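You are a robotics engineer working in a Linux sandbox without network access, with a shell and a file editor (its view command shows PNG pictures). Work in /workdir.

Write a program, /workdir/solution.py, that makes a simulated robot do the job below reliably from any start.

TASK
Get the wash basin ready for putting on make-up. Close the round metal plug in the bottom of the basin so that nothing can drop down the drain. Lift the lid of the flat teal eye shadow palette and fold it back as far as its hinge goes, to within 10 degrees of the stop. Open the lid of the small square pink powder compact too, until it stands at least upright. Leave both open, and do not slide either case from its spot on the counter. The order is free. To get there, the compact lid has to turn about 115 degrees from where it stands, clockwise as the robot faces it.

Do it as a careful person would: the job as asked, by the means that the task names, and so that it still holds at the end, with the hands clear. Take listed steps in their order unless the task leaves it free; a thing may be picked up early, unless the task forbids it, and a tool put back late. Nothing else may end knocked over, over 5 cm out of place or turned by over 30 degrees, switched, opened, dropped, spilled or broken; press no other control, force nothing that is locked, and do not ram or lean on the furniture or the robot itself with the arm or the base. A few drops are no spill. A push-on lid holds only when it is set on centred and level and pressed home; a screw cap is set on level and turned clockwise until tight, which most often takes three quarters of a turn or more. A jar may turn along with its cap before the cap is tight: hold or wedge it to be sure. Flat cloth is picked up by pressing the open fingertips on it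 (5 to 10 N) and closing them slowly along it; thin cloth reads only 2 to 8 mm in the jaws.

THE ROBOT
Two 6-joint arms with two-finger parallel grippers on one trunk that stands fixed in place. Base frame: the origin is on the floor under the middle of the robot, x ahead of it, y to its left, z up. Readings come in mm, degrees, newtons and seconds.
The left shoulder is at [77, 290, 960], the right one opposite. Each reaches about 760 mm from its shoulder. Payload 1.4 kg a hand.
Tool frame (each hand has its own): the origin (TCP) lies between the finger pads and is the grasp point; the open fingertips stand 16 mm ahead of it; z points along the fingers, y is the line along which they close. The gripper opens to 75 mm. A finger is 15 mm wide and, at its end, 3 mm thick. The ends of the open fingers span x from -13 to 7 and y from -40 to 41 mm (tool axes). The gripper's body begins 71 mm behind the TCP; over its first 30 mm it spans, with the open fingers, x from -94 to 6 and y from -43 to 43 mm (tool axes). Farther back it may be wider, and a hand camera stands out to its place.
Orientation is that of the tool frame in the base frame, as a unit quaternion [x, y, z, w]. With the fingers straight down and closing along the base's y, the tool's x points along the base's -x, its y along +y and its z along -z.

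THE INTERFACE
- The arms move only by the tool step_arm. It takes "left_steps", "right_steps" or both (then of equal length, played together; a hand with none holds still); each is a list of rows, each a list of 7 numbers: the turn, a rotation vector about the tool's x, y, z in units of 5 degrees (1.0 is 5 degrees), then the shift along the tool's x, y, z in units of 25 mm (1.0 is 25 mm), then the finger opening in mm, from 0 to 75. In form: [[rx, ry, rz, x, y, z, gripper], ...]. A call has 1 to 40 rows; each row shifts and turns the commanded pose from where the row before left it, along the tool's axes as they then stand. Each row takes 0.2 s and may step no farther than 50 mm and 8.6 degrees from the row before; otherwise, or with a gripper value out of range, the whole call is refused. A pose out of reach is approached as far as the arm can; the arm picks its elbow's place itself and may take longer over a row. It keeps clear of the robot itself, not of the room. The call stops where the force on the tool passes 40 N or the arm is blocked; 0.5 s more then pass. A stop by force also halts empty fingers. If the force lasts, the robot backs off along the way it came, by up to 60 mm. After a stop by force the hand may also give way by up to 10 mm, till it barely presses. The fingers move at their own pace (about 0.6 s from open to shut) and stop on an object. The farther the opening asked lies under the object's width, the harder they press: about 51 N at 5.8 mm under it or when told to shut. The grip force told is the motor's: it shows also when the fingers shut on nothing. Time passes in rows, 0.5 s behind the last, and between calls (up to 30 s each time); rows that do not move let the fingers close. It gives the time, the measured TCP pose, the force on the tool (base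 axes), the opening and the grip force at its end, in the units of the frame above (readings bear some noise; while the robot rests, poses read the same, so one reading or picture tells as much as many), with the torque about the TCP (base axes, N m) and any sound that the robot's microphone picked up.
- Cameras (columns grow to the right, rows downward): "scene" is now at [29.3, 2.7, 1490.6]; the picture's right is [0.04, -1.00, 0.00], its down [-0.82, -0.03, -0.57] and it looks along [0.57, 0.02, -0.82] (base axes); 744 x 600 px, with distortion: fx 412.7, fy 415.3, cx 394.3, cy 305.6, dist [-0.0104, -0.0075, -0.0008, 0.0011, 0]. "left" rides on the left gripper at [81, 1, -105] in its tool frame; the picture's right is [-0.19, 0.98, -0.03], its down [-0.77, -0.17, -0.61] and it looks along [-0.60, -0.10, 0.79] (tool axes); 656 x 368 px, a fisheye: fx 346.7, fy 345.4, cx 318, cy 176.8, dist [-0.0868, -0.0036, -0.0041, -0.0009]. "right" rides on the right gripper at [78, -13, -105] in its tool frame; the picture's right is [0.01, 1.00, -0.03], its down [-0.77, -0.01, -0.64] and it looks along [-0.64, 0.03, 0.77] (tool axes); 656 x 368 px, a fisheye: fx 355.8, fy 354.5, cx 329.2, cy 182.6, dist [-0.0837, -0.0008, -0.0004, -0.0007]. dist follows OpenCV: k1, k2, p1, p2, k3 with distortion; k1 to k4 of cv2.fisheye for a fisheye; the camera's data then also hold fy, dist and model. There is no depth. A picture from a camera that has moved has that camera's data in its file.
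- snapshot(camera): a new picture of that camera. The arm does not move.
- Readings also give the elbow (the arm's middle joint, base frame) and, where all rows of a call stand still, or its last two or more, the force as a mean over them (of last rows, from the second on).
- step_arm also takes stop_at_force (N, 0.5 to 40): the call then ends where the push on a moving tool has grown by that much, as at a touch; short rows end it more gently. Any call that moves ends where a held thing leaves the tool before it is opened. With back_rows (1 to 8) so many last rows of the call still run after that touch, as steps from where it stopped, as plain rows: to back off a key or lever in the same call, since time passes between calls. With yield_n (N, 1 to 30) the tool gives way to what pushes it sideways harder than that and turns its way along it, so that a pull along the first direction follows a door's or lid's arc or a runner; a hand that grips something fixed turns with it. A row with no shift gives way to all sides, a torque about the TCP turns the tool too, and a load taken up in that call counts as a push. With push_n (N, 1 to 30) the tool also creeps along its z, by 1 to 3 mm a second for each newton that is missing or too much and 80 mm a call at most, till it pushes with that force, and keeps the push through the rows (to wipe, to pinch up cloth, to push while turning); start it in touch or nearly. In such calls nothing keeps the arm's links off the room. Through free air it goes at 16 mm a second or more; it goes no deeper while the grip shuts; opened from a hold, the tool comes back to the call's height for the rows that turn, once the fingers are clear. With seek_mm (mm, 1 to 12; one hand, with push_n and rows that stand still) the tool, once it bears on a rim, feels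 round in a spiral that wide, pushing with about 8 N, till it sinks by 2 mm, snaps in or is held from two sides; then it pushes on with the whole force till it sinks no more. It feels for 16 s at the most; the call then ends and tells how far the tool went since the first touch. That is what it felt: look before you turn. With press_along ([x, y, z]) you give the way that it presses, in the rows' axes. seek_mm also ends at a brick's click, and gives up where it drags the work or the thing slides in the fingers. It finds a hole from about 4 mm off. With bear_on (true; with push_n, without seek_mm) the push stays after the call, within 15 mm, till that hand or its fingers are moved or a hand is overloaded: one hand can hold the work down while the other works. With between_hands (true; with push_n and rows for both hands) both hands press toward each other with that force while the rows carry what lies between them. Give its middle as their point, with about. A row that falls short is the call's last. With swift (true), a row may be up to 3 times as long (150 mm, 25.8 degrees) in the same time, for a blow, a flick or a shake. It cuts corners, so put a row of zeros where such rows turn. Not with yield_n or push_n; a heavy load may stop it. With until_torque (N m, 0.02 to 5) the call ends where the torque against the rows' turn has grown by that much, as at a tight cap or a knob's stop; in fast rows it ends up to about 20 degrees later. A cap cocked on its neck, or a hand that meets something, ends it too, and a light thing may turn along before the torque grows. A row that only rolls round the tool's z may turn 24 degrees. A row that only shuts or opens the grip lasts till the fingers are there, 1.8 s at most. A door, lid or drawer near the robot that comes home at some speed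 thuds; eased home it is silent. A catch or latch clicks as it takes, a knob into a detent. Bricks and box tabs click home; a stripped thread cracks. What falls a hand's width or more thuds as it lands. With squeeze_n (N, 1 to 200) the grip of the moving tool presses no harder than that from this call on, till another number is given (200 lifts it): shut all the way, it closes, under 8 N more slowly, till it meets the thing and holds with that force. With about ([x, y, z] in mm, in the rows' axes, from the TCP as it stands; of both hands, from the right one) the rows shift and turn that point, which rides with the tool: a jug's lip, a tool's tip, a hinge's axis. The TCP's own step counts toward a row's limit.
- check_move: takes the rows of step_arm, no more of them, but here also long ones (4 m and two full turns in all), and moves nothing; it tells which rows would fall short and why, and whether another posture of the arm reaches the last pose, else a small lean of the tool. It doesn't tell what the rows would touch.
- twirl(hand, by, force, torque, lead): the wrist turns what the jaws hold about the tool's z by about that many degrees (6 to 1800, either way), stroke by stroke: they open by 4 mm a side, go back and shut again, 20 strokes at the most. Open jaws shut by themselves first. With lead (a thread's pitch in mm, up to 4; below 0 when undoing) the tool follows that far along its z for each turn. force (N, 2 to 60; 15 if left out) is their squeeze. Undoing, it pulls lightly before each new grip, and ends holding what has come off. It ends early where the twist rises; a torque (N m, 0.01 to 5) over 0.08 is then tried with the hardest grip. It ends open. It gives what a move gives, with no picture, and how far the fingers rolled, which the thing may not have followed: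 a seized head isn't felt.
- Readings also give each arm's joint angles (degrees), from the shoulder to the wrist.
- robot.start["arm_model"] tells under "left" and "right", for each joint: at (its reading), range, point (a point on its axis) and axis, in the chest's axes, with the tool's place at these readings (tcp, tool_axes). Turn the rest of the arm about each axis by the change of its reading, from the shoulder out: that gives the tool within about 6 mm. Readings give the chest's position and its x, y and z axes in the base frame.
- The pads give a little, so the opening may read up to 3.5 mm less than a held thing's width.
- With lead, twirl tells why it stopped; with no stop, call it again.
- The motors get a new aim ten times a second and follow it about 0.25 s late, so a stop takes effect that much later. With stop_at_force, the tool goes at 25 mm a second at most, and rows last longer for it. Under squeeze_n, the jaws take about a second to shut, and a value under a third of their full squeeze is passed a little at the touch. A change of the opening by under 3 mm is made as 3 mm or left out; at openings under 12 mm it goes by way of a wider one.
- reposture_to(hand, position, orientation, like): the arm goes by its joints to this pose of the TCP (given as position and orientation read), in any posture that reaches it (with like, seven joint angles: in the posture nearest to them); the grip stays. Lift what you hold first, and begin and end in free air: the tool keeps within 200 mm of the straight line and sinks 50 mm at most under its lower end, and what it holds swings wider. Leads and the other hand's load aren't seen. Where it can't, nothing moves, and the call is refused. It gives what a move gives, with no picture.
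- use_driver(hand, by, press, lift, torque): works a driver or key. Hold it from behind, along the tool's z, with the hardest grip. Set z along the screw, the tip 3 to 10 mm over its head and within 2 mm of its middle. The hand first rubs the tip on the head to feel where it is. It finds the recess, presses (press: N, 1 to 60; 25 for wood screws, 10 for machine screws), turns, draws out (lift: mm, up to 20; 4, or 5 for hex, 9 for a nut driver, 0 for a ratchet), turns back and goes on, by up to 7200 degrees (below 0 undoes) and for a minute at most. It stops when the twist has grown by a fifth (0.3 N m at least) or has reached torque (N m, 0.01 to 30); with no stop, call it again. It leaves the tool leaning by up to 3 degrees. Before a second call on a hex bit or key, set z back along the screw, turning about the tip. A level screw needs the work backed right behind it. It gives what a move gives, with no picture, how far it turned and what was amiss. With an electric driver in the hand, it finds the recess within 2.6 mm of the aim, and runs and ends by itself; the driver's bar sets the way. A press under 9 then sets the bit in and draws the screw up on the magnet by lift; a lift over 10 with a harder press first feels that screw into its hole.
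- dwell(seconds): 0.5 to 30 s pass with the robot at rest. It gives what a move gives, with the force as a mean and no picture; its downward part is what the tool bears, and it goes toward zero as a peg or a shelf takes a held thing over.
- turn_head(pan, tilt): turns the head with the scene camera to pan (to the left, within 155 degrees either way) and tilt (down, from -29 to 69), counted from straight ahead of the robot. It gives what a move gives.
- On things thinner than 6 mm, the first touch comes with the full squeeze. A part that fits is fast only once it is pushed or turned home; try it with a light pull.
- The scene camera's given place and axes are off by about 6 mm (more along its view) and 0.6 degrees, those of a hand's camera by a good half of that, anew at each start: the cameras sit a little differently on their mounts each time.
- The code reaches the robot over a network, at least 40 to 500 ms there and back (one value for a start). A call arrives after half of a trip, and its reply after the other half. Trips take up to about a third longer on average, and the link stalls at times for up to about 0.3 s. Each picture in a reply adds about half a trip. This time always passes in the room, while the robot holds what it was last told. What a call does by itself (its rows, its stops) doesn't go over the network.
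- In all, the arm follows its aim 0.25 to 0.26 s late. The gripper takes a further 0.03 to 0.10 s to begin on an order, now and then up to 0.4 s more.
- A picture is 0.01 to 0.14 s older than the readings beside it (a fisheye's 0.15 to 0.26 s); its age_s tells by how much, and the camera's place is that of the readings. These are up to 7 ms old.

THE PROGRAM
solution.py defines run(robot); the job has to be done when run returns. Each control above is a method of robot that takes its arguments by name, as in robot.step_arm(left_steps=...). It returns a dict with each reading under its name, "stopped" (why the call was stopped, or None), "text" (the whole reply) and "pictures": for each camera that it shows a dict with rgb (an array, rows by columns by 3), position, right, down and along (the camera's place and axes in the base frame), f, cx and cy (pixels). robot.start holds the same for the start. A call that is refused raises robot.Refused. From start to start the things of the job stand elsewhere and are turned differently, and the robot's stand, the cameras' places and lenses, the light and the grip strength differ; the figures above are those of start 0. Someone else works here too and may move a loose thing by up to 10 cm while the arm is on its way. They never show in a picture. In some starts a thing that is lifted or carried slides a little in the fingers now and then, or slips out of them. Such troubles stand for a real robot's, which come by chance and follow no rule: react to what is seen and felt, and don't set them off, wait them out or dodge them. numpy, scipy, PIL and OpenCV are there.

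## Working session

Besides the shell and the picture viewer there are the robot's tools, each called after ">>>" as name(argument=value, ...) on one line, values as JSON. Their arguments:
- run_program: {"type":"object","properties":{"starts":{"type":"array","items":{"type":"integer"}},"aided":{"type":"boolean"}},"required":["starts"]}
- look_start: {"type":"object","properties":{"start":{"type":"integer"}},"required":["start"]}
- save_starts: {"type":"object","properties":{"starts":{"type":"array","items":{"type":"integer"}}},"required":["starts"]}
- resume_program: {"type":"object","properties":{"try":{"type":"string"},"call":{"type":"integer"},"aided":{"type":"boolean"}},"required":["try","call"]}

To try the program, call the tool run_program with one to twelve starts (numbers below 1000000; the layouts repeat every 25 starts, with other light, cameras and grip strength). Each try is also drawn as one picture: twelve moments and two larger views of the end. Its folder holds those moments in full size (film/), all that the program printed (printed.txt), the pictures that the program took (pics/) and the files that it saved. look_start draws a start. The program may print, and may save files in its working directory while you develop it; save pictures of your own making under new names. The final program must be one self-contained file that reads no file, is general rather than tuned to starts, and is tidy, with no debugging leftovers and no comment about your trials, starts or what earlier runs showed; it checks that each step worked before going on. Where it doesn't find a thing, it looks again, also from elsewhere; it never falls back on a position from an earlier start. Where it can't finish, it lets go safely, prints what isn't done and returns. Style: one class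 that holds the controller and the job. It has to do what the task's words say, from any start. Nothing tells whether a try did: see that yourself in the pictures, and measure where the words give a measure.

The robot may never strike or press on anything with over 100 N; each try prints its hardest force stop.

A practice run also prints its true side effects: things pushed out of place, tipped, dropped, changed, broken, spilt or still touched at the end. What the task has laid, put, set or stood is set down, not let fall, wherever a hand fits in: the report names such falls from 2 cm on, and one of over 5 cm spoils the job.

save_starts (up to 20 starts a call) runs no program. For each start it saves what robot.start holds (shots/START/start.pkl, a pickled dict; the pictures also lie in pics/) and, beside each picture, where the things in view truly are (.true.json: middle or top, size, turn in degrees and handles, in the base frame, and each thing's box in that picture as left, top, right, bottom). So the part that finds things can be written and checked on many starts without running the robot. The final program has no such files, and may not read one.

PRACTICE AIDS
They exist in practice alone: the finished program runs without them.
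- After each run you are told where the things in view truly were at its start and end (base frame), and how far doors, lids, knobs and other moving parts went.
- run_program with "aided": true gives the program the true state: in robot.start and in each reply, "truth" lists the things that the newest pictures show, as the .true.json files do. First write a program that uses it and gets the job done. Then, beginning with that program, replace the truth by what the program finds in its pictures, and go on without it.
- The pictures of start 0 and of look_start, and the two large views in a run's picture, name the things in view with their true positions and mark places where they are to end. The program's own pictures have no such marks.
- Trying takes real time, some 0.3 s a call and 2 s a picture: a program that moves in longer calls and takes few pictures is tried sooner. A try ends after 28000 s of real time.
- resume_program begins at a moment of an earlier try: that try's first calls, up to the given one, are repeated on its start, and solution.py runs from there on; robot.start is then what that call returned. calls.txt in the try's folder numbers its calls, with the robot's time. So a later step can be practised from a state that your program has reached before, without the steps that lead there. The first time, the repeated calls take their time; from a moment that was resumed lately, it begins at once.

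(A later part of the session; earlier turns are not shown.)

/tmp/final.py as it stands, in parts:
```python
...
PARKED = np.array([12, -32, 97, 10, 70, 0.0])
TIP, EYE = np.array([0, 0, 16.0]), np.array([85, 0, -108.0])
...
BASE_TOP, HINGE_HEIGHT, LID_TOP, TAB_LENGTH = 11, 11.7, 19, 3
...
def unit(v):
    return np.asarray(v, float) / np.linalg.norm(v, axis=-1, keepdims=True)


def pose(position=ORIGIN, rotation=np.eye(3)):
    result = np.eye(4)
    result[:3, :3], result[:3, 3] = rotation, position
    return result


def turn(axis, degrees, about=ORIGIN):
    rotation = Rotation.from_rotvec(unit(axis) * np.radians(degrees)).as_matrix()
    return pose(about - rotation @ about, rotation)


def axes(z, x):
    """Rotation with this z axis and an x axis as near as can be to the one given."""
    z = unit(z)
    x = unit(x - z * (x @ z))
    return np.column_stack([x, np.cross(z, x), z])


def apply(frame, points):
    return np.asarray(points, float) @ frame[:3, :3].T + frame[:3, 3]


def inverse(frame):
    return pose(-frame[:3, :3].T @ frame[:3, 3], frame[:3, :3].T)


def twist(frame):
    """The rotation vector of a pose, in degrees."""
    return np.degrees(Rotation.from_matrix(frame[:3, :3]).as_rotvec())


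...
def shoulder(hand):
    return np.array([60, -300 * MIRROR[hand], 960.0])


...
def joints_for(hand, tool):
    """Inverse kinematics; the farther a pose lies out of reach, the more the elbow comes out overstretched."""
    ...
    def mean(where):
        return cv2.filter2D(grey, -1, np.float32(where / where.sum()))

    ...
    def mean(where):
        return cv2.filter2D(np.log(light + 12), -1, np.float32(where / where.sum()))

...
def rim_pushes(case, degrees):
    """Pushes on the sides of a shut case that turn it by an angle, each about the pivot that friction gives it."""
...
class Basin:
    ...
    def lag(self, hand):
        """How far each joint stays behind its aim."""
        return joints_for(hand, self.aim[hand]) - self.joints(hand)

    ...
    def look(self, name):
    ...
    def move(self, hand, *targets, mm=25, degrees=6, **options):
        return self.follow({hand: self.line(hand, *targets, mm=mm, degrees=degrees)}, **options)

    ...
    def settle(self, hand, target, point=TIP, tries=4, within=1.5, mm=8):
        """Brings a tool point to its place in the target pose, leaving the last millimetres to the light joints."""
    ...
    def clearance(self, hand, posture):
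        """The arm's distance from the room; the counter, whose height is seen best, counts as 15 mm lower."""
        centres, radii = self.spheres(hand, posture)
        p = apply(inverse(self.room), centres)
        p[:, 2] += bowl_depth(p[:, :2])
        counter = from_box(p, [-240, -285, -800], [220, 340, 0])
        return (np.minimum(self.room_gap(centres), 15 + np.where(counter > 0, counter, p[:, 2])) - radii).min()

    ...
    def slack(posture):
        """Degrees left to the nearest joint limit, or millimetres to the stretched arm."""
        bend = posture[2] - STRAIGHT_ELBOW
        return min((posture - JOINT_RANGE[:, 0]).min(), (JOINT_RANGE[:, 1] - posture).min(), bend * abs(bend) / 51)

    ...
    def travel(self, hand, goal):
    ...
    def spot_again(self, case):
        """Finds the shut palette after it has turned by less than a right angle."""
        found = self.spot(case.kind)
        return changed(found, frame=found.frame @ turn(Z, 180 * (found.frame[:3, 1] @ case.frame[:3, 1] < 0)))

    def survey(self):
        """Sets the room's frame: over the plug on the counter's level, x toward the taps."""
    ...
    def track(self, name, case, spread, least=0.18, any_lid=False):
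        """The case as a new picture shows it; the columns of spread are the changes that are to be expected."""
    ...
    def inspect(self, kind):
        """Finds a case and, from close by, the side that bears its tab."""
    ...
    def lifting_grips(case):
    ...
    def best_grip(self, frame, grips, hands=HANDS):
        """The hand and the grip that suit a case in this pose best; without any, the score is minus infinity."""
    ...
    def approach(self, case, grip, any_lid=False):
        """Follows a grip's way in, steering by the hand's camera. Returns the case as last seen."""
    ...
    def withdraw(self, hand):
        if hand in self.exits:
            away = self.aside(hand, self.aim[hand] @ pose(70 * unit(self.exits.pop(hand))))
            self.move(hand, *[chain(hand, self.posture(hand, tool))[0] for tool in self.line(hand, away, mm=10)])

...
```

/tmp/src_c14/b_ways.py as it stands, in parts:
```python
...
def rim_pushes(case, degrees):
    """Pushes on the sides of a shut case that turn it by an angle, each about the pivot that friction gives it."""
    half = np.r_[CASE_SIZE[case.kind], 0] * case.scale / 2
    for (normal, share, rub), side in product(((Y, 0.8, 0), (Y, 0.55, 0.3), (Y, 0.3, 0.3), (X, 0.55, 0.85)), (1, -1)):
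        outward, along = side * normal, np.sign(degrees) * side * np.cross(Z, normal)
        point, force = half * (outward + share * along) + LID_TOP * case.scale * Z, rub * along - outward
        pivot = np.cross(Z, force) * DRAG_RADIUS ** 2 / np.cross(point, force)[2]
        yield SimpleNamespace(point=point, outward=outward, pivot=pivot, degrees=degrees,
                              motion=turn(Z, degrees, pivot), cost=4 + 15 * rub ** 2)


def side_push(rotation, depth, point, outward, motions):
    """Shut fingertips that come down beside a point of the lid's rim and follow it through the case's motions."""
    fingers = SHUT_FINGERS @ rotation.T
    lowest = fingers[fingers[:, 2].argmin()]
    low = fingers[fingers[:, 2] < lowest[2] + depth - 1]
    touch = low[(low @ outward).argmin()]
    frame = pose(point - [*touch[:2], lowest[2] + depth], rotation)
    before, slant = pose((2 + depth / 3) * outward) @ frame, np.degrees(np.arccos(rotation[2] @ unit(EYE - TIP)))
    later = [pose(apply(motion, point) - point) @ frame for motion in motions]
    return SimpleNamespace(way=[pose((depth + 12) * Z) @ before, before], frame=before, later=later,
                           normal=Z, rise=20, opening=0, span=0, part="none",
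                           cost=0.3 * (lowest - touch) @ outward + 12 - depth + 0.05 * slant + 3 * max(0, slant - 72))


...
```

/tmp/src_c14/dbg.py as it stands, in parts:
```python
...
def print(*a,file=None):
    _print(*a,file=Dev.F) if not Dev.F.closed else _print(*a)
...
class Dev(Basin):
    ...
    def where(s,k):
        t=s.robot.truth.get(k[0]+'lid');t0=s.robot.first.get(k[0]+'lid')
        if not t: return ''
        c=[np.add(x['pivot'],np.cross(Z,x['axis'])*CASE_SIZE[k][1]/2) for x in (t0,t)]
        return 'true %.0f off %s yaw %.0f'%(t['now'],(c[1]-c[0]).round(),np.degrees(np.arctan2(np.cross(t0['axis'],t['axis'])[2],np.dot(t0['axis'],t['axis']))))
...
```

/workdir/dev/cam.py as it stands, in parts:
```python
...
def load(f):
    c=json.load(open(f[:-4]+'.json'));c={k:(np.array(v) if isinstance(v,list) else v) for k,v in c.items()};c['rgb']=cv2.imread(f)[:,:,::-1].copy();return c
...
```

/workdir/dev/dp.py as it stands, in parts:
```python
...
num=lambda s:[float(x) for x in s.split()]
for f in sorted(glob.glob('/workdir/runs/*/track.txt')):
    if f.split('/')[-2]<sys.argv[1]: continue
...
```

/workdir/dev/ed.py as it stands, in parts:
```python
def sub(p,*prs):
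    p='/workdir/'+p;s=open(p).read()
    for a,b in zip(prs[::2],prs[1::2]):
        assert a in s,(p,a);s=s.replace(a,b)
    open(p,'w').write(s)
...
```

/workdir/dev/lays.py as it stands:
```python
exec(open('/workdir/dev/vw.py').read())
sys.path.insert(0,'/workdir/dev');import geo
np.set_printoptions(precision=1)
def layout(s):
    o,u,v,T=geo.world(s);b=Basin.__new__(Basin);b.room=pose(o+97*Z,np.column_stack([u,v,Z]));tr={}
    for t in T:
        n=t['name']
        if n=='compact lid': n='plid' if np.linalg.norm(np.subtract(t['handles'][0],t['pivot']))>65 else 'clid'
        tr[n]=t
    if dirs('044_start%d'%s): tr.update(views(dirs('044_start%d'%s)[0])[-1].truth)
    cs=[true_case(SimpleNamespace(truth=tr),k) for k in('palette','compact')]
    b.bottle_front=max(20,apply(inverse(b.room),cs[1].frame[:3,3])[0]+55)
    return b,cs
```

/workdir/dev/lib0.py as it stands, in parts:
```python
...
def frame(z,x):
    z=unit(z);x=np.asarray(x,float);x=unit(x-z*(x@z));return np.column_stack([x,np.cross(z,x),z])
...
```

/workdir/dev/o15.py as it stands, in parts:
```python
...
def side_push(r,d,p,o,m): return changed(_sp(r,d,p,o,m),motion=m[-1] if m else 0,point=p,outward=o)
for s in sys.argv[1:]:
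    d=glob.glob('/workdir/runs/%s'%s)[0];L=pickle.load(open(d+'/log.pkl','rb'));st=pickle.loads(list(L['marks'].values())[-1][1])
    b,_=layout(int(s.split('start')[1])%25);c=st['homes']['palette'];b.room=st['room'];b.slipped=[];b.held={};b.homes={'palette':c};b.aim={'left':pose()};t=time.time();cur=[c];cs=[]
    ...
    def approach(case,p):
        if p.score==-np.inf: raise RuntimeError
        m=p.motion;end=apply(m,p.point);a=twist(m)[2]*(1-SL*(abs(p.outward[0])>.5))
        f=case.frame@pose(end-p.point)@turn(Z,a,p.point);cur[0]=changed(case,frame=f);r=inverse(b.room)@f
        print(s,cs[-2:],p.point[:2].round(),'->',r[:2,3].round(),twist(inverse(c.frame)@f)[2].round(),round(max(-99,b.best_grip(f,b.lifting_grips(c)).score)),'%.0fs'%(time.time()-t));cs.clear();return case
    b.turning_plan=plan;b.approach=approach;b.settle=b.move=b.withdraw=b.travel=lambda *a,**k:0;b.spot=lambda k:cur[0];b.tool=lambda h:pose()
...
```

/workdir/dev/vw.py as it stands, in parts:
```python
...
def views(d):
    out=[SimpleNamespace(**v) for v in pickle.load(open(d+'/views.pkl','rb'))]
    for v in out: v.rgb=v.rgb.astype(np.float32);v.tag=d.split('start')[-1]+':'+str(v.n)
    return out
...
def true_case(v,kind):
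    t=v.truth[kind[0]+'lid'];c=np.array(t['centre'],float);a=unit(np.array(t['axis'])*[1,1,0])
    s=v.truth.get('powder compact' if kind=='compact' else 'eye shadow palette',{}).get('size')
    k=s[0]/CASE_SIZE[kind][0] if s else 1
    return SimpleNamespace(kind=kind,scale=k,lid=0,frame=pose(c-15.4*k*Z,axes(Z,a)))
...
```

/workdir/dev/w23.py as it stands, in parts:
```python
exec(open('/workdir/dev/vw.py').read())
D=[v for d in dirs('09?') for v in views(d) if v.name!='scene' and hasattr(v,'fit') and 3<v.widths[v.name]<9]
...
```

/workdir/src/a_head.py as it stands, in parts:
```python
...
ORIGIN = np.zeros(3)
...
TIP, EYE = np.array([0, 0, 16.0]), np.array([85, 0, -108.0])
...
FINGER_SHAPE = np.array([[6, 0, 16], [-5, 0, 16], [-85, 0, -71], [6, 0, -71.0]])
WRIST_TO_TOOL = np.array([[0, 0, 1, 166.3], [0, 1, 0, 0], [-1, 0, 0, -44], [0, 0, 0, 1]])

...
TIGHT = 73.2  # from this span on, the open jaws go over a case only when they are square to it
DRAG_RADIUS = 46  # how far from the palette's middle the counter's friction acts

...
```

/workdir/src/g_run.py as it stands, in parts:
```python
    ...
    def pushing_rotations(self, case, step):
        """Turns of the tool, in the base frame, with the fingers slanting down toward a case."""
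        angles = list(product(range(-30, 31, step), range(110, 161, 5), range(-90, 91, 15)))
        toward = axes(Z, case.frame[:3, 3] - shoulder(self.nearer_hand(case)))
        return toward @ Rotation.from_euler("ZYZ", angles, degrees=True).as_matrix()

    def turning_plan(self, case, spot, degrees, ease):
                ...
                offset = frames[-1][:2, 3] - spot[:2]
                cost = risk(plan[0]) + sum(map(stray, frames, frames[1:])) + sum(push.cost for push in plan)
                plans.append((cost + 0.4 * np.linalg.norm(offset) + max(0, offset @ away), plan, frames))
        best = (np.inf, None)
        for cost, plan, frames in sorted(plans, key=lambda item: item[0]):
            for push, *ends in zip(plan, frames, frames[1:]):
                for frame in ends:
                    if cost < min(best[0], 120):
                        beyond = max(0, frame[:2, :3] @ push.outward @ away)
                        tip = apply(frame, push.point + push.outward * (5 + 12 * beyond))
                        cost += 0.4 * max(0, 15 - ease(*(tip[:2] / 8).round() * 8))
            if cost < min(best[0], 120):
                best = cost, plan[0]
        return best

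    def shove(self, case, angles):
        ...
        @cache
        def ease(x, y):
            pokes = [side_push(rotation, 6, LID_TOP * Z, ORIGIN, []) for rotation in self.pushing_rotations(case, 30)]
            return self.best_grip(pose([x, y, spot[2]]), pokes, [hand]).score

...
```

```bash
cd /workdir && cat > dev/o16.py <<'E'
exec(open('/workdir/dev/lays.py').read())
for s in map(int,sys.argv[1:]):
    b,(c,_)=layout(s);hand='left';d=(c.frame[:3,3]-shoulder(hand))*[1,1,0]
    away=unit(d)@c.frame[:3,:3];print(s,'r %.0f'%np.linalg.norm(d),'away',away[:2].round(2),'scale %.2f'%c.scale,(inverse(b.room)@c.frame)[:2,3])
    toward=axes(Z,d);sy=-np.sign(away[1])
    for x in (-50,0,50):
        row=[]
        for yaw in (-30,-15,0,15,30):
            best=(-99,0,0)
            for pitch in range(120,171,2):
                R=toward@Rotation.from_euler('ZYZ',[yaw,pitch,0],degrees=True).as_matrix()
                T=pose(apply(c.frame,[x,sy*(35*c.scale-8),19*c.scale])-R@[6,0,16],R);q=joints_for(hand,T)
                if b.clearance(hand,q)>19: best=max(best,(round(b.slack(q)),pitch-90,0))
            row.append(best[:2])
        print('   x',x,row)
E
python dev/o16.py 5 18 24 3 11 16 23 4
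```

```text
5 r 699 away [-0. -1.] scale 1.02 [-58.4 264.7]
   x -50 [(20, 36), (34, 36), (37, 36), (27, 36), (24, 30)]
   x 0 [(16, 36), (34, 36), (40, 36), (34, 36), (16, 36)]
   x 50 [(-33, 48), (-24, 50), (-26, 52), (36, 36), (21, 36)]
18 r 717 away [0.2 1. ] scale 1.05 [ 24.7 257.8]
   x -50 [(-20, 42), (-10, 44), (30, 36), (26, 36), (31, 30)]
   x 0 [(-2, 36), (16, 36), (22, 36), (36, 30), (16, 30)]
   x 50 [(-7, 36), (28, 30), (31, 30), (20, 30), (-3, 30)]
24 r 715 away [0.4 0.9] scale 0.98 [-27.7 262.5]
   x -50 [(-23, 46), (-6, 46), (40, 36), (37, 36), (21, 36)]
   x 0 [(-2, 36), (15, 36), (20, 36), (14, 36), (14, 30)]
   x 50 [(-26, 38), (-5, 36), (-3, 36), (7, 30), (-17, 30)]
3 r 578 away [-0.2 -1. ] scale 1.01 [-69.8 273.2]
   x -50 [(11, 66), (43, 60), (77, 40), (72, 48), (62, 50)]
   x 0 [(-99, 0), (-99, 0), (-99, 0), (-99, 0), (63, 44)]
   x 50 [(-99, 0), (-99, 0), (-99, 0), (-99, 0), (-99, 0)]
11 r 550 away [0.5 0.9] scale 0.96 [-27.3 277. ]
   x -50 [(-99, 0), (63, 40), (68, 46), (77, 52), (70, 52)]
   x 0 [(67, 50), (78, 50), (80, 50), (76, 50), (67, 52)]
   x 50 [(70, 50), (79, 44), (79, 44), (72, 50), (63, 50)]
16 r 714 away [0.9 0.5] scale 1.00 [-22.4 276.9]
   x -50 [(30, 36), (48, 36), (54, 36), (48, 36), (29, 36)]
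   x 0 [(-19, 38), (4, 36), (9, 36), (15, 32), (0, 30)]
   x 50 [(-81, 44), (-61, 42), (-51, 40), (-26, 30), (-47, 30)]
23 r 578 away [-0.3 -0.9] scale 1.08 [-81.8 242. ]
   x -50 [(69, 48), (78, 40), (78, 40), (72, 48), (62, 48)]
   x 0 [(67, 50), (77, 48), (79, 46), (76, 48), (66, 50)]
   x 50 [(-99, 0), (-99, 0), (-99, 0), (-99, 0), (63, 38)]
4 r 571 away [0.8 0.5] scale 1.07 [-166.   263.3]
   x -50 [(67, 52), (77, 50), (77, 52), (77, 50), (68, 52)]
   x 0 [(67, 50), (77, 46), (79, 44), (74, 48), (64, 50)]
   x 50 [(66, 42), (73, 36), (73, 38), (70, 40), (57, 42)]
```

```bash
cd /workdir && cat > dev/j11.py <<'E'
def job(b):
    b.survey();case=b.inspect('palette');hand='left';b.homes['palette']=case
    away=unit((case.frame[:3,3]-shoulder(hand))*[1,1,0])@case.frame[:3,:3];sy=-np.sign(away[1]);sx=np.sign((inverse(b.room)@case.frame)[1,0])
    def drag(case,p,yaw,slant,roll,opening,shift,spun,tipy=0):
        p=np.r_[p,LID_TOP*case.scale]
        R=case.frame[:3,:3].T@axes(Z,case.frame[:3,3]-shoulder(hand))@Rotation.from_euler('ZYZ',[yaw,90+slant,roll],degrees=True).as_matrix()
        up=np.sign(R[2,1]);frame=pose(p-R@[6,tipy*up,16],R)
        m=[pose(np.r_[shift,0]*k)@turn(Z,spun*k) for k in (0,0,.33,.67,1)]
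        g=SimpleNamespace(way=[pose(12*Z)@frame],frame=frame,later=[pose(-5*Z)@x@frame for x in m],normal=Z,rise=20,opening=opening,span=0,part='none',cost=0)
        g=b.best_grip(case.frame,[g],[hand])
        if g.score==-np.inf: print('none');return case
        print('DRAG',p,'score %.0f'%g.score,joints_for(hand,case.frame@g.frame))
        frame=b.approach(case,g).frame
        for tool in g.later: b.settle(hand,frame@tool,tries=2,within=3,mm=4);print('   ',apply(inverse(frame@tool)@b.tool(hand),TIP)@tool[:3,:3].T-tool[:3,:3]@TIP,b.lag(hand))
        b.look(hand)
        b.move(hand,b.tool(hand),pose(45*Z)@b.tool(hand),mm=8);b.withdraw(hand);b.travel(hand,PARKED)
        t=b.spot_again(case);e=inverse(case.frame)@t.frame
        print('  point went',(apply(e,p)-p)[:2],'for',(apply(m[-1],p)-p)[:2],'turn %.0f for %.0f'%(twist(e)[2],twist(m[-1])[2]),b.where('palette'))
        return t
    case=drag(case,[0,26*sy],0,42,0,0,[0,15*sy],0)
    case=drag(case,[0,24*sy],0,42,0,70,[0,0],20)
    case=drag(case,[0,26*sy],0,50,0,0,[0,10*sy],0)
E
src/mk j11
```

```text
undefined: set() unused: {'time'}
```

>>> run_program(starts=[130], aided=true)

```text
start 130: the program ran to its end; ended at 22 s after 22 calls; force stops 0; side effects: none; picture: runs/097_start130/film.png
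truly, at the start (base frame, mm): basin stopper middle [613.0, -42.0, 701.0], slid to 14.0 (shut 0.0, open 14.0); compact lid middle [751.0, 192.0, 816.0], turned to -0.0 degrees (shut 0.0, open 115.0); compact lid middle [317.0, -75.0, 814.0], turned to -0.0 degrees (shut 0.0, open 115.0); powder compact middle [318.0, -75.0, 805.0], turned -54.0 degrees; tip-out tray middle [492.0, 125.0, 666.0], turned to -0.0 degrees (shut 0.0, open 40.0); soap pump middle [585.0, -295.0, 973.0], slid to -0.0 (shut 0.0, open 12.0); soap bottle middle [580.0, -300.0, 876.0], turned -169.0 degrees; small rubber duck middle [626.0, -263.0, 1059.0], turned -163.0 degrees; bath soap box middle [588.0, -319.0, 1056.0], turned -133.0 degrees
truly, at the end (base frame, mm): basin stopper middle [613.0, -42.0, 701.0], slid to 14.0 (shut 0.0, open 14.0); compact lid middle [751.0, 192.0, 816.0], turned to -0.0 degrees (shut 0.0, open 115.0); compact lid middle [317.0, -75.0, 814.0], turned to -0.0 degrees (shut 0.0, open 115.0); bathroom light switch middle [640.0, 385.0, 1204.0], turned to 50.0 degrees (shut 0.0, open 50.0); toothbrush middle [673.0, -258.0, 1131.0], turned -43.0 degrees; fan switch middle [678.0, 349.0, 1194.0], turned to -0.0 degrees (shut 0.0, open 50.0); bath soap box middle [588.0, -319.0, 1056.0], turned -133.0 degrees; small rubber duck middle [626.0, -263.0, 1059.0], turned -163.0 degrees; right mirror door middle [549.0, -297.0, 1729.0], slid to 0.0 (shut 0.0, open 225.0)
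truly, parts that move: basin stopper slides from 0 (shut) to 14 (open) mm: 14 at the start, 14 to 14 on the way, 14 at the end; compact lid turns from 0 (shut) to 115 (open) degrees: -0 at the start, -0 to -0 on the way, -0 at the end; compact lid turns from 0 (shut) to 115 (open) degrees: -0 at the start, -0 to -0 on the way, -0 at the end; tip-out tray turns from 0 (shut) to 40 (open) degrees: -0 at the start, -0 to -0 on the way, -0 at the end; soap pump slides from 0 (shut) to 12 (open) mm: -0 at the start, -0 to -0 on the way, -0 at the end; bathroom light switch turns from 0 (shut) to 50 (open) degrees: 50 at the start, 50 to 50 on the way, 50 at the end; fan switch turns from 0 (shut) to 50 (open) degrees: -0 at the start, -0 to -0 on the way, -0 at the end; right mirror door slides from 0 (shut) to 225 (open) mm: 0 at the start, 0 to 0 on the way, 0 at the end
```

```bash
cd /workdir && dev/tr 097 | cut -c1-130
```

```text
== runs/097_start130 22 22.4 s snapshot
ROOM [1.1 0.3 2. ] -0.5
none
none
none
```

```bash
cd /workdir && python - <<'E'
exec(open('/workdir/dev/lays.py').read())
b,(case,_)=layout(5);hand='left';print(case.frame.round(2))
for slant in (30,36,42,50):
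    R=case.frame[:3,:3].T@axes(Z,case.frame[:3,3]-shoulder(hand))@Rotation.from_euler('ZYZ',[0,90+slant,0],degrees=True).as_matrix()
    f=pose(np.array([0,26,20])-R@[6,0,16],R);q=joints_for(hand,case.frame@f);print(slant,q,b.slack(q),b.clearance(hand,q))
E
grep -n "def job" -A6 solution.py | head -20; grep -n "^def turn\|^def pose" solution.py
```

```text
[[  0.1  -1.    0.  751. ]
 [  1.    0.1   0.  192. ]
 [ -0.    0.    1.  800.2]
 [  0.    0.    0.    1. ]]
30 [ 8.9 59.1 69.  -8.1 90.   0. ] 58.88948701194534 8.828608485644509
36 [ 8.9 62.2 58.   5.7 90.   0. ] 38.37875002142257 24.217644113261144
42 [ 8.9 68.5 41.6 21.9 90.   0. ] 15.10211761696797 39.50836936039968
50 [  8.9  95.2 -16.5  61.3  90.    0. ] -18.523783045447384 53.47034902998439
1714:def job(b):
1715-    b.survey();case=b.inspect('palette');hand='left';b.homes['palette']=case
1716-    away=unit((case.frame[:3,3]-shoulder(hand))*[1,1,0])@case.frame[:3,:3];sy=-np.sign(away[1]);sx=np.sign((inverse(b.room)@case.frame)[1,0])
1717-    def drag(case,p,yaw,slant,roll,opening,shift,spun,tipy=0):
1718-        p=np.r_[p,LID_TOP*case.scale]
1719-        R=case.frame[:3,:3].T@axes(Z,case.frame[:3,3]-shoulder(hand))@Rotation.from_euler('ZYZ',[yaw,90+slant,roll],degrees=True).as_matrix()
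1720-        up=np.sign(R[2,1]);frame=pose(p-R@[6,tipy*up,16],R)
68:def pose(position=ORIGIN, rotation=np.eye(3)):
74:def turn(axis, degrees, about=ORIGIN):
```

```bash
cd /workdir && sed -i 's/,0,42,0,/,0,36,0,/; s/,0,50,0,/,0,39,0,/' dev/j11.py && src/mk j11
```

```text
undefined: set() unused: {'time'}
```

>>> run_program(starts=[130], aided=true)

```text
start 130: the program ran to its end; ended at 163 s after 111 calls; force stops 0; side effects: none; picture: runs/098_start130/film.png
truly, at the start (base frame, mm): basin stopper middle [613.0, -42.0, 701.0], slid to 14.0 (shut 0.0, open 14.0); compact lid middle [751.0, 192.0, 816.0], turned to -0.0 degrees (shut 0.0, open 115.0); compact lid middle [317.0, -75.0, 814.0], turned to -0.0 degrees (shut 0.0, open 115.0); powder compact middle [318.0, -75.0, 805.0], turned -54.0 degrees; tip-out tray middle [492.0, 125.0, 666.0], turned to -0.0 degrees (shut 0.0, open 40.0); soap pump middle [585.0, -295.0, 973.0], slid to -0.0 (shut 0.0, open 12.0); soap bottle middle [580.0, -300.0, 876.0], turned -169.0 degrees; small rubber duck middle [626.0, -263.0, 1059.0], turned -163.0 degrees; bath soap box middle [588.0, -319.0, 1056.0], turned -133.0 degrees
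truly, at the end (base frame, mm): basin stopper middle [613.0, -42.0, 701.0], slid to 14.0 (shut 0.0, open 14.0); compact lid middle [751.0, 192.0, 816.0], turned to -0.0 degrees (shut 0.0, open 115.0); compact lid middle [317.0, -75.0, 814.0], turned to -0.0 degrees (shut 0.0, open 115.0); bathroom light switch middle [640.0, 385.0, 1204.0], turned to 50.0 degrees (shut 0.0, open 50.0); toothbrush middle [673.0, -258.0, 1131.0], turned -43.0 degrees; fan switch middle [678.0, 349.0, 1194.0], turned to -0.0 degrees (shut 0.0, open 50.0); bath soap box middle [588.0, -319.0, 1056.0], turned -133.0 degrees; small rubber duck middle [626.0, -263.0, 1059.0], turned -163.0 degrees; right mirror door middle [549.0, -297.0, 1729.0], slid to 0.0 (shut 0.0, open 225.0)
truly, parts that move: basin stopper slides from 0 (shut) to 14 (open) mm: 14 at the start, 14 to 14 on the way, 14 at the end; compact lid turns from 0 (shut) to 115 (open) degrees: -0 at the start, -0 to -0 on the way, -0 at the end; compact lid turns from 0 (shut) to 115 (open) degrees: -0 at the start, -0 to -0 on the way, -0 at the end; tip-out tray turns from 0 (shut) to 40 (open) degrees: -0 at the start, -0 to -0 on the way, -0 at the end; soap pump slides from 0 (shut) to 12 (open) mm: -0 at the start, -0 to -0 on the way, -0 at the end; bathroom light switch turns from 0 (shut) to 50 (open) degrees: 50 at the start, 50 to 50 on the way, 50 at the end; fan switch turns from 0 (shut) to 50 (open) degrees: -0 at the start, -0 to -0 on the way, -0 at the end; right mirror door slides from 0 (shut) to 225 (open) mm: 0 at the start, 0 to 0 on the way, 0 at the end
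```

```bash
cd /workdir && dev/tr 098 all | cut -c1-130
```

```text
== runs/098_start130 111 162.6 s snapshot
ROOM [1.1 0.3 2. ] -0.5
MARK plug 17 9.4
20 l sup 0.78 k1.045 L0 [-74.9  26.8  73.7] y [ -4  42 -39] 75.0 -0.0
DRAG [ 0.  26.  19.8] score -4 [ 8.6 66.7 49.3 10.  90.   0. ]
24 l sup 0.96 k1.045 L0 [-3.1 72.6 59.6] y [57  0  0] 75.0 -0.0
27 l sup 0.97 k1.045 L0 [ 2.7 56.6 56.3] y [57  0  0] 0.0 -0.0
29 l sup 0.88 k1.045 L0 [ 0.8 39.  42.4] y [57 -1 -1] 0.0 -0.0
33 l sup 0.76 k1.045 L0 [ 1.8 24.  32.8] y [57  0  0] 0.0 -0.0
37 l sup 0.80 k1.045 L0 [ 0.5 22.2 39.1] y [57 -1  0] 0.0 -0.0
    [ 0.1 -3.4  5.1] [ 0.1  0.2  1.   0.4 -0.3 -0. ]
    [-0.7 -4.4  4.8] [ 0.1  0.3  0.6  3.1 -0.2 -0.1]
    [-0.3  0.9  4.2] [ 0.1  0.8  1.6  0.9  0.2 -0.1]
    [ 0.4 -3.4  3.7] [ 0.1  1.   1.3  2.9  0.3 -0.1]
    [ 0.8 -2.3  3.4] [ 0.2  1.2  1.3  3.1  0.1 -0.1]
  point went [ 0.  -0.3] for [ 0. 15.] turn 0 for 0 true -0 off [0. 0. 0.] yaw 0
DRAG [ 0.  24.  19.9] score -28 [ 8.6 67.6 47.5 10.9 90.   0. ]
54 l sup 0.97 k1.045 L0 [ 2.5 78.4 66. ] y [57 -1  0] 74.8 -0.0
57 l sup 0.98 k1.045 L0 [ 2.1 60.  62.2] y [57 -1  0] 69.7 -0.0
59 l sup 0.93 k1.045 L0 [ 0.2 39.3 48.4] y [57 -1  0] 69.7 -0.0
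63 l sup 0.65 k1.045 L0 [-0.5 20.2 33.4] y [57 -1 -1] 69.7 -0.0
66 l sup 0.81 k1.045 L0 [ 0.1 19.3 36.4] y [57 -1  0] 69.7 -0.0
    [ 0.6 -3.3  5. ] [ 0.1 -0.4  2.2 -0.1 -0.1 -0. ]
    [-0.3 -3.8  4.8] [ 0.  -0.2  2.   1.7 -0.1 -0. ]
    [-2.1 -1.1  4.6] [ 0.2  0.4  2.2  1.4  0.5 -0.1]
    [ 0.3 -3.7  4.5] [ 0.1  0.7  2.   3.2 -0.2 -0.1]
    [ 0.9 -1.2  4.6] [ 0.3  1.1  2.2  2.4 -0.1  0.4]
  point went [ 0.2 -0. ] for [-8.2 -1.4] turn -0 for 20 true -0 off [0. 0. 0.] yaw -1
DRAG [ 0.  26.  19.8] score 1 [ 8.6 70.5 39.6 18.9 90.  -0. ]
83 l sup 0.97 k1.044 L0 [-3.  63.4 66.1] y [57  0  0] 74.8 -0.0
86 l sup 0.97 k1.044 L0 [ 3.3 56.7 57.9] y [57  1  1] 0.0 -0.0
89 l sup 0.95 k1.044 L0 [ 0.7 36.  45.7] y [57  0  0] 0.0 -0.0
93 l sup 0.88 k1.044 L0 [-0.2 20.8 41.8] y [57  0  0] 0.0 -0.0
96 l sup 0.83 k1.044 L0 [-0.4 20.9 35.6] y [57  0  0] 0.0 -0.0
    [-0.8 -6.2  5.3] [-0.1  0.   1.2  2.2  0.  -0.1]
    [ 0.6 -2.6  5. ] [ 0.   0.4  1.3  2.9  0.2 -0.1]
    [-0.1 -2.9  4.4] [ 0.   0.2  2.3  2.6 -0.1 -0.1]
    [ 0.  -3.6  4. ] [ 0.   0.5  2.3  3.3  0.  -0.1]
    [ 0.4 -3.   3.5] [ 0.   0.9  1.8  3.4  0.  -0.1]
  point went [-0.1 -0.2] for [ 0. 10.] turn 0 for 0 true -0 off [0. 0. 0.] yaw -1
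```

```bash
cd /workdir && cat > dev/slide.py <<'E'
exec(open('/workdir/dev/vw.py').read())
import pickle,re,glob
rows=[]
for d in sorted(glob.glob('runs/'+sys.argv[1]+'_*')):
    T=open(d+'/track.txt').read()
    if '\nAT ' not in T: continue
    L=pickle.load(open(d+'/log.pkl','rb'));st=pickle.loads(list(L['marks'].values())[-1][1])
    if 'palette' not in st['homes']: continue
    h=st['homes']['palette'];R=inverse(st['room']);last=None;plans=[];sup=None
    for l in T.split('\n'):
        n=[float(x) for x in re.findall(r'-?\d+\.?\d*',l)]
        if ' l sup ' in l: sup=n
        if l.startswith('TAKE'): plans=[]
        if l.startswith('AT '):
            g=pose([n[0],n[1],0])@h.frame@turn(Z,n[2])
            if plans and sup:
                _,deg,pt=min(plans);e=inverse(f)@g;a=twist(e)[2]
                p=min(rim_pushes(h,deg),key=lambda p:np.linalg.norm(p.point[:2]-pt))
                away=unit((f[:3,3]-shoulder('left'))*[1,1,0]);far=f[:3,:3]@p.outward@away
                q=[x for x in L['log'] if x['n']<sup[0]][-1]['q']
                piv=np.linalg.solve(np.eye(2)-e[:2,:2],e[:2,3]) if abs(a)>4 else np.zeros(2)
                rows.append((int(abs(p.outward[0])),round(far,1),'%s %s deg %3.0f got %3.0f pivot %s model %s tip %s slant %.0f roll %.0f v %.0f'%(d[5:].replace('start',''),pt,deg,a,(piv*np.sign(pt)).round(),(p.pivot[:2]*np.sign(pt)).round(),np.round(sup[4:7]),q[1:4].sum()-90,q[5],apply(R@f,p.point)[1])))
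                plans=[]
            f=g;sup=None
        if 'PLAN' in l: plans.append((n[1],n[6]-twist(inverse(h.frame)@f)[2],n[2:4]))
for r in sorted(rows): print(*r)
E
python dev/slide.py '09[0-5]'
```

```text
0 -1.0 090_30 [53.0, 36.0] deg -20 got -24 pivot [-48.   5.] model [-40.  -0.] tip [59. 40. 21.] slant 34 roll -66 v 290
0 -1.0 091_73 [21.0, 38.0] deg -15 got -13 pivot [-84. -27.] model [-65. -20.] tip [26. 46. 19.] slant 48 roll -32 v 278
0 -1.0 092_103 [20.0, 36.0] deg  -7 got -11 pivot [-125.   12.] model [-69. -21.] tip [16. 34. 22.] slant 48 roll -14 v 283
0 -1.0 095_118 [55.0, -37.0] deg  21 got  17 pivot [-67. -10.] model [-39.  -0.] tip [ 58. -47.  13.] slant 28 roll -95 v 195
0 -1.0 095_30 [53.0, 36.0] deg -20 got -23 pivot [-46.  10.] model [-40.  -0.] tip [62. 39. 19.] slant 36 roll -66 v 290
0 -0.9 092_105 [-55.0, 37.0] deg  40 got  34 pivot [-49.  13.] model [-39.  -0.] tip [-42.  58.   1.] slant 16 roll -95 v 181
0 -0.9 093_118 [55.0, -37.0] deg  16 got  14 pivot [-38.   7.] model [-39.  -0.] tip [ 55. -51.  13.] slant 28 roll -94 v 192
0 -0.9 093_123 [38.0, 37.0] deg -25 got -35 pivot [-38. -10.] model [-43. -13.] tip [39. 49. 14.] slant 52 roll -32 v 258
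0 -0.9 095_124 [52.0, -35.0] deg  16 got  15 pivot [-63. -19.] model [-41.  -0.] tip [ 54. -47.  14.] slant 25 roll -80 v 206
0 -0.6 093_118 [38.0, -37.0] deg   8 got   9 pivot [-67.   7.] model [-43. -13.] tip [ 38. -49.  13.] slant 28 roll -87 v 219
0 0.2 090_41 [-36.0, 35.0] deg  14 got   9 pivot [-69.  -3.] model [-46. -14.] tip [-30.  52.  18.] slant 38 roll 97 v 290
0 0.2 093_116 [-53.0, 36.0] deg  14 got   2 pivot [-0.  0.] model [-40.  -0.] tip [-57.  54.  25.] slant 35 roll -62 v 298
0 0.4 090_30 [-37.0, -36.0] deg -14 got -48 pivot [-48. -19.] model [-45. -14.] tip [-33. -49.  19.] slant 41 roll 99 v 220
0 0.4 090_41 [-36.0, 35.0] deg  14 got  11 pivot [-78. -22.] model [-46. -14.] tip [-37.  49.  18.] slant 28 roll -63 v 314
0 0.4 093_116 [-53.0, 36.0] deg  14 got  10 pivot [-44.  -7.] model [-40.  -0.] tip [-53.  48.  16.] slant 29 roll -64 v 317
0 0.4 095_116 [-53.0, 36.0] deg  14 got  13 pivot [-48.  -3.] model [-40.  -0.] tip [-53.  51.  17.] slant 29 roll -65 v 317
0 0.6 090_49 [-35.0, 34.0] deg  19 got  17 pivot [-38. -16.] model [-46. -14.] tip [-34.  51.  15.] slant 33 roll 78 v 296
0 0.6 092_105 [37.0, -36.0] deg  14 got   6 pivot [-46. -11.] model [-44. -13.] tip [ 37. -54.  17.] slant 34 roll 90 v 308
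0 0.6 095_124 [-35.0, 34.0] deg  19 got  12 pivot [-70. -43.] model [-46. -14.] tip [-32.  51.  16.] slant 33 roll 109 v 310
0 0.7 093_118 [-38.0, 37.0] deg  23 got  10 pivot [-13. -22.] model [-43. -13.] tip [-38.  56.  16.] slant 35 roll 85 v 305
0 0.9 090_30 [-52.0, -35.0] deg -34 got -44 pivot [-2. -5.] model [-40.   0.] tip [-53. -55.  19.] slant 23 roll -63 v 228
0 0.9 092_111 [52.0, 35.0] deg -29 got -20 pivot [-65.  11.] model [-41.  -0.] tip [58. 45. 16.] slant 50 roll -56 v 299
0 0.9 093_123 [38.0, -37.0] deg  56 got  45 pivot [-19.   4.] model [-43. -13.] tip [ 44. -50.  18.] slant 43 roll -53 v 248
0 0.9 094_124 [-36.0, 35.0] deg  24 got  20 pivot [-49. -13.] model [-46. -14.] tip [-43.  55.  25.] slant 29 roll 92 v 306
0 0.9 095_30 [-52.0, -35.0] deg -34 got -42 pivot [-1. -3.] model [-40.   0.] tip [-54. -52.  20.] slant 23 roll -63 v 226
0 1.0 091_73 [-56.0, -38.0] deg -30 got -31 pivot [-24.  17.] model [-38.   0.] tip [-54. -59.  14.] slant 45 roll 70 v 207
0 1.0 095_130 [-54.0, -36.0] deg -36 got -13 pivot [-504. -961.] model [-39.   0.] tip [-63. -60.  18.] slant 17 roll -62 v 251
1 -0.9 090_30 [-66.0, -19.0] deg  14 got   3 pivot [-0. -0.] model [-24. -28.] tip [-78. -17.  12.] slant 49 roll 80 v 276
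1 -0.9 090_30 [-66.0, 19.0] deg -14 got   0 pivot [-0.  0.] model [-24. -28.] tip [-76.  27.  16.] slant 41 roll -55 v 302
1 -0.9 090_41 [-65.0, -19.0] deg  14 got   3 pivot [-0. -0.] model [-24. -28.] tip [-78. -15.   8.] slant 49 roll 71 v 252
1 -0.9 093_116 [-66.0, -20.0] deg  14 got   2 pivot [-0. -0.] model [-24. -28.] tip [-76. -15.  15.] slant 48 roll 84 v 258
1 -0.9 095_116 [-66.0, -20.0] deg  14 got   2 pivot [-0. -0.] model [-24. -28.] tip [-77. -16.  12.] slant 48 roll 84 v 258
1 -0.8 090_30 [-66.0, -20.0] deg  14 got   6 pivot [ -19. -141.] model [-24. -28.] tip [-81. -15.  13.] slant 51 roll -62 v 284
1 -0.6 095_124 [-64.0, -19.0] deg  29 got  15 pivot [ -2. -82.] model [-24. -29.] tip [-74. -19.  14.] slant 44 roll 81 v 282
1 -0.5 090_49 [-64.0, -19.0] deg  29 got  16 pivot [  3. -99.] model [-24. -29.] tip [-78. -17.  15.] slant 46 roll -33 v 277
1 -0.5 095_118 [-69.0, -21.0] deg  16 got  12 pivot [   9. -141.] model [-23. -27.] tip [-84. -20.  23.] slant 41 roll -53 v 289
1 -0.4 090_49 [-64.0, -19.0] deg  33 got   0 pivot [-0. -0.] model [-24. -29.] tip [111.  54. 106.] slant 52 roll -78 v 287
1 -0.4 090_49 [-64.0, -19.0] deg  33 got   7 pivot [-18.  -2.] model [-24. -29.] tip [116.  38. 103.] slant 51 roll -78 v 287
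1 -0.4 094_124 [-65.0, -19.0] deg  33 got   2 pivot [-0. -0.] model [-24. -29.] tip [-76.  -7.  25.] slant 43 roll -61 v 286
1 -0.2 093_118 [-69.0, -20.0] deg  32 got  17 pivot [ -8. -40.] model [-23. -27.] tip [-79. -19.  17.] slant 44 roll -52 v 295
1 -0.0 092_105 [68.0, 20.0] deg  34 got  20 pivot [-39. -87.] model [-23. -27.] tip [80. 17. 24.] slant 35 roll -65 v 316
1 -0.0 095_105 [68.0, 20.0] deg  23 got  11 pivot [ -65. -116.] model [-23. -27.] tip [79. 16. 24.] slant 35 roll -66 v 317
1 0.0 095_130 [-68.0, 20.0] deg -20 got  -5 pivot [-15. -79.] model [-23. -27.] tip [-81.  14.  14.] slant 34 roll -66 v 208
```

```bash
cd /workdir && python - <<'E'
exec(open('dev/ed.py').read())
sub('src/a_head.py',"DRAG_RADIUS = 46","DRAG_RADIUS = 50",
"WRIST_TO_TOOL = ","BODY_CORNERS = np.array([[6, -43, -71], [6, 43, -71.0]])\nWRIST_TO_TOOL = ")
sub('src/b_ways.py',"(Y, 0.3, 0.3), (X, 0.55, 0.85))","(Y, 0.3, 0.3), (X, 0.5, 0.1))",
"""    before, slant = pose((2 + depth / 3) * outward) @ frame, np.degrees(np.arccos(rotation[2] @ unit(EYE - TIP)))
    later = [pose(apply(motion, point) - point) @ frame for motion in motions]
    return SimpleNamespace(way=[pose((depth + 12) * Z) @ before, before], frame=before, later=later,
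                           normal=Z, rise=20, opening=0, span=0, part="none",
                           cost=0.3 * (lowest - touch) @ outward + 12 - depth + 0.05 * slant + 3 * max(0, slant - 72))
""",
"""    before = pose((2 + depth / 3 + 12 * max(0, -rotation[:, 2] @ outward)) * outward) @ frame
    later = [before] + [pose(apply(motion, point) - point) @ frame for motion in motions]
    body, slant = apply(frame, BODY_CORNERS) - point, np.degrees(np.arccos(rotation[2] @ unit(EYE - TIP)))
    grazing = max(0, slant - 72) + max(0, 8 - np.maximum(body @ outward, body[:, 2]).min())
    return SimpleNamespace(way=[pose((depth + 12) * Z) @ before], frame=before, later=later,
                           normal=Z, rise=20, opening=0, span=0, part="none",
                           cost=0.3 * (lowest - touch) @ outward + 12 - depth + 0.05 * slant + 3 * grazing)
""")
sub('src/g_run.py',"range(110, 161, 5)","range(120, 161, 4)",
"""                        beyond = max(0, frame[:2, :3] @ push.outward @ away)
                        tip = apply(frame, push.point + push.outward * (5 + 12 * beyond))
                        cost += 0.4 * max(0, 15 - ease(*(tip[:2] / 8).round() * 8))
""",
"""                        place, outward = apply(frame, push.point)[:2], frame[:2, :3] @ push.outward
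                        cost += 0.4 * max(0, 15 - ease(*(place / 8).round() * 8, *(outward * 1.5).round()))
""",
"""        def ease(x, y):
            pokes = [side_push(rotation, 6, LID_TOP * Z, ORIGIN, []) for rotation in self.pushing_rotations(case, 30)]
""",
"""        def ease(x, y, *outward):
            pokes = [side_push(rotation, 6, LID_TOP * Z, unit([*outward, 0]), [])
                     for rotation in self.pushing_rotations(case, 30)]
""")
E
sed -i 's/a=twist(m)\[2\]\*(1-SL\*(abs(p.outward\[0\])>.5))/a=twist(m)[2]*(1-SL)/; s/p.point\[:2\].round(),/p.point[:2].round(),"s%.0f"%p.score,"off",(f-c.frame)[:2,3].round(),/' dev/o15.py
(SL=0.1 timeout 560 python dev/o15.py 094_start130 092_start105 094_start124 095_start30 > /tmp/a.txt 2>&1 &  SL=0.1 timeout 560 python dev/o15.py 093_start118 090_start49 093_start116 092_start111 092_start103 > /tmp/b.txt 2>&1; wait); cat /tmp/a.txt /tmp/b.txt
```

```text
094_start130 end [(69.0, 999), (-59.0, 999)]
092_start105 end [(69.0, 999), (-59.0, 999)]
094_start124 [(49.0, 84), (-84.0, 999)] [-36.  35.] s-117 off [-26.  -5.] -> [-41. 245.] 22.0 -81 17s
094_start124 [(29.0, 16)] [ 36. -35.] s6 off [-0. 13.] -> [-32. 274.] 48.0 -1 21s
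094_start124 end []
095_start30 [(69.0, 999), (-59.0, 81)] [53. 36.] s-6 off [18. -5.] -> [-40. 275.] -18.0 -99 18s
095_start30 [(-39.0, 91)] [36. 36.] s-4 off [24. -6.] -> [-35. 279.] -24.0 -99 26s
095_start30 end [(-34.0, 999)]
093_start118 [(64.0, 84), (-69.0, 999)] [ 55. -37.] s19 off [19.  2.] -> [ 37. 275.] 19.0 -99 18s
093_start118 [(44.0, 109)] [-69. -18.] s6 off [ 22. -11.] -> [ 48. 268.] 26.0 -99 27s
093_start118 stuck
090_start49 [(49.0, 90), (-84.0, 999)] [-35.  35.] s-117 off [-26.  -5.] -> [-41. 246.] 22.0 -69 18s
090_start49 [(19.0, 13)] [ 35. -35.] s19 off [-8.  5.] -> [-34. 265.] 39.0 -6 22s
090_start49 end []
093_start116 [(14.0, 39)] [-53.  36.] s-10 off [ -7. -11.] -> [-12. 273.] 13.0 -9 10s
093_start116 end []
092_start111 [(44.0, 44), (-59.0, 39)] [52. 35.] s7 off [-14. -24.] -> [-36. 262.] -27.0 -99 26s
092_start111 [(-29.0, 20)] [-52. -35.] s12 off [  4. -11.] -> [-17. 274.] -48.0 3 31s
092_start111 end []
092_start103 [(94.0, 999), (-44.0, 41)] [-20. -36.] s15 off [-10.  -5.] -> [-67. 266.] -7.0 -99 43s
092_start103 [(-34.0, 32)] [20. 36.] s1 off [ 7. -0.] -> [-51. 271.] -17.0 -99 64s
092_start103 [(-19.0, 14)] [-36. -36.] s18 off [-13.  -0.] -> [-71. 270.] -34.0 9 69s
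092_start103 end []
```

```bash
cd /workdir && cat > dev/o17.py <<'E'
exec(open('/workdir/dev/vw.py').read())
for d in sorted(glob.glob('runs/09[0-5]_*')):
    if int(d.split('start')[1])%25 not in (5,18,24,16): continue
    V=pickle.load(open(d+'/views.pkl','rb'));L=pickle.load(open(d+'/log.pkl','rb'));st=pickle.loads(list(L['marks'].values())[-1][1])
    r=lambda f:round(np.linalg.norm((f[:3,3]-shoulder('left'))[:2]))
    P=[v for v in V if 'fit' in v and v['fit']['kind']=='palette' and v['name']=='left'][:6]
    t=true_case(SimpleNamespace(**P[0]),'palette')
    print(d,'true',r(t.frame),'k%.3f'%t.scale,'scene',r(P[0]['guess']['frame']),'k%.3f'%P[0]['guess']['scale'],'hand',[(r(v['fit']['frame']),round(v['fit']['frame'][2,3])) for v in P[:5]])
E
python dev/o17.py
```

```text
runs/090_start30 true 699 k1.023 scene 705 k1.016 hand [(707, 796), (710, 798), (706, 799), (706, 799), (706, 800)]
runs/090_start41 true 714 k1.008 scene 726 k1.004 hand [(721, 817), (724, 817), (724, 817), (724, 818), (724, 818)]
runs/090_start49 true 715 k0.977 scene 712 k0.989 hand [(726, 800), (719, 805), (726, 807), (727, 807), (725, 808)]
runs/092_start105 true 699 k1.023 scene 718 k1.043 hand [(706, 794), (717, 792), (713, 794), (713, 795), (712, 796)]
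runs/093_start116 true 714 k1.008 scene 732 k1.021 hand [(725, 814), (721, 812), (721, 815), (724, 816), (724, 817)]
runs/093_start118 true 717 k1.054 scene 713 k1.055 hand [(725, 800), (722, 791), (731, 791), (730, 795), (728, 799)]
runs/094_start124 true 715 k0.977 scene 711 k0.994 hand [(718, 806), (720, 805), (728, 807), (727, 807), (727, 809)]
runs/094_start130 true 699 k1.023 scene 713 k1.044 hand [(709, 793), (714, 795), (711, 795), (709, 796), (709, 797)]
runs/095_start105 true 699 k1.023 scene 718 k1.043 hand [(705, 794), (719, 792), (713, 794), (713, 796), (712, 797)]
runs/095_start116 true 714 k1.008 scene 732 k1.022 hand [(724, 813), (720, 812), (722, 815), (724, 816), (725, 817)]
runs/095_start118 true 717 k1.054 scene 713 k1.056 hand [(726, 799), (723, 791), (728, 793), (727, 796), (729, 799)]
runs/095_start124 true 715 k0.977 scene 712 k0.994 hand [(717, 804), (720, 805), (728, 805), (727, 806), (724, 808)]
runs/095_start130 true 699 k1.023 scene 713 k1.045 hand [(709, 793), (716, 794), (711, 797), (713, 797), (710, 799)]
runs/095_start30 true 699 k1.023 scene 705 k1.015 hand [(706, 797), (708, 797), (707, 799), (705, 799), (705, 799)]
```

```bash
cd /workdir && cat > dev/o18.py <<'E'
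exec(open('/workdir/dev/lays.py').read())
for s in sys.argv[1:]:
    d=glob.glob('/workdir/runs/%s'%s)[0];L=pickle.load(open(d+'/log.pkl','rb'));st=pickle.loads(list(L['marks'].values())[-1][1])
    b,_=layout(int(s.split('start')[1])%25);c=st['homes']['palette'];b.room=st['room'];hand='left';away=unit((c.frame[:3,3]-shoulder(hand))*[1,1,0])@c.frame[:3,:3];G=b.lifting_grips(c)
    for th in (20,35,50,65,80,-20,-35,-50,-65):
        p=min(list(rim_pushes(c,th))[:2],key=lambda p:p.outward@away);f=c.frame@p.motion;row=[]
        for q in [q for q in rim_pushes(c,np.sign(th)*15) if q.outward@p.outward<-.5]:
            ways=product(f[:3,:3].T@b.pushing_rotations(c,15),(6,11))
            g=b.best_grip(f,[side_push(*w,q.point,q.outward,[q.motion]) for w in ways],[hand])
            if g.score>-np.inf: J=joints_for(hand,f@g.frame);row.append('%4.0f(c%2.0f s%2.0f g%2.0f)'%(g.score,g.cost,b.slack(J),b.clearance(hand,J)))
            else: row.append(' '*17)
        cv=apply(inverse(b.room)@f,np.r_[65,35,0]*c.scale*list(product((-1,1),(-1,1),[0])))[:,1]
        print(s[-3:],'%3d'%th,'v %.0f max %.0f'%(cv.mean(),cv.max()),'grip %4.0f'%max(-999,b.best_grip(f,G,[hand]).score),*row)
E
(timeout 560 python dev/o18.py 094_start130 095_start30 > /tmp/a.txt 2>&1 &  timeout 560 python dev/o18.py 093_start118 094_start124 > /tmp/b.txt 2>&1; wait); cat /tmp/a.txt /tmp/b.txt
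```

```text
130  20 v 286 max 355 grip -999                                                      
130  35 v 297 max 354 grip -999                                                      
130  50 v 309 max 351 grip -999                                                      
130  65 v 321 max 369 grip -999                                                      
130  80 v 332 max 394 grip -109                                                      
130 -20 v 282 max 357 grip -999                                                      
130 -35 v 283 max 351 grip -999  -51(c29 s 3 g32)                                    
130 -50 v 282 max 357 grip -999  -29(c30 s11 g32)                                    
130 -65 v 277 max 354 grip   -8   -5(c13 s12 g38)  -44(c30 s 6 g32)                  
t30  20 v 278 max 345 grip -999                                                      
t30  35 v 289 max 345 grip -999                                                      
t30  50 v 301 max 342 grip -999                                                      
t30  65 v 313 max 360 grip -999                                                      
t30  80 v 325 max 385 grip  -95 -136(c29 s 6 g 6)                                    
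t30 -20 v 273 max 346 grip -999  -55(c28 s 5 g23)                                    
t30 -35 v 275 max 341 grip -999  -34(c29 s 8 g40)                                    
t30 -50 v 273 max 346 grip -999  -16(c30 s14 g41)  -46(c30 s 4 g40)                  
t30 -65 v 269 max 344 grip   -7    2(c13 s15 g46)  -30(c30 s 9 g39)                  
118  20 v 273 max 336 grip -999                   -170(c28 s 5 g 0)                  
118  35 v 284 max 333 grip -999                                                      
118  50 v 296 max 338 grip -999 -106(c29 s18 g 6)                                    
118  65 v 307 max 365 grip  -99  -69(c13 s20 g 9) -123(c30 s12 g 5)                  
118  80 v 318 max 387 grip  -36  -22(c13 s31 g16)  -91(c30 s23 g 8)                  
118 -20 v 269 max 346 grip -999                                                      
118 -35 v 272 max 346 grip -999                                                      
118 -50 v 273 max 344 grip -999                                                      
118 -65 v 270 max 347 grip -999  -35(c27 s 8 g31)                                    
124  20 v 280 max 330 grip -999 -133(c29 s 5 g 6)                                    
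124  35 v 292 max 327 grip -999 -110(c12 s18 g 2) -134(c29 s13 g 2)                  
124  50 v 305 max 355 grip  -75  -76(c29 s11 g13) -133(c13 s12 g 0)                  
124  65 v 316 max 379 grip  -38  -34(c39 s20 g19) -107(c30 s 5 g11)                  
124  80 v 326 max 397 grip  -39  -18(c13 s22 g18)  -66(c39 s15 g15)                  
124 -20 v 276 max 349 grip -999                                                      
124 -35 v 282 max 355 grip -999                                                      
124 -50 v 285 max 352 grip -999                                                      
124 -65 v 284 max 354 grip -999                                                      
```

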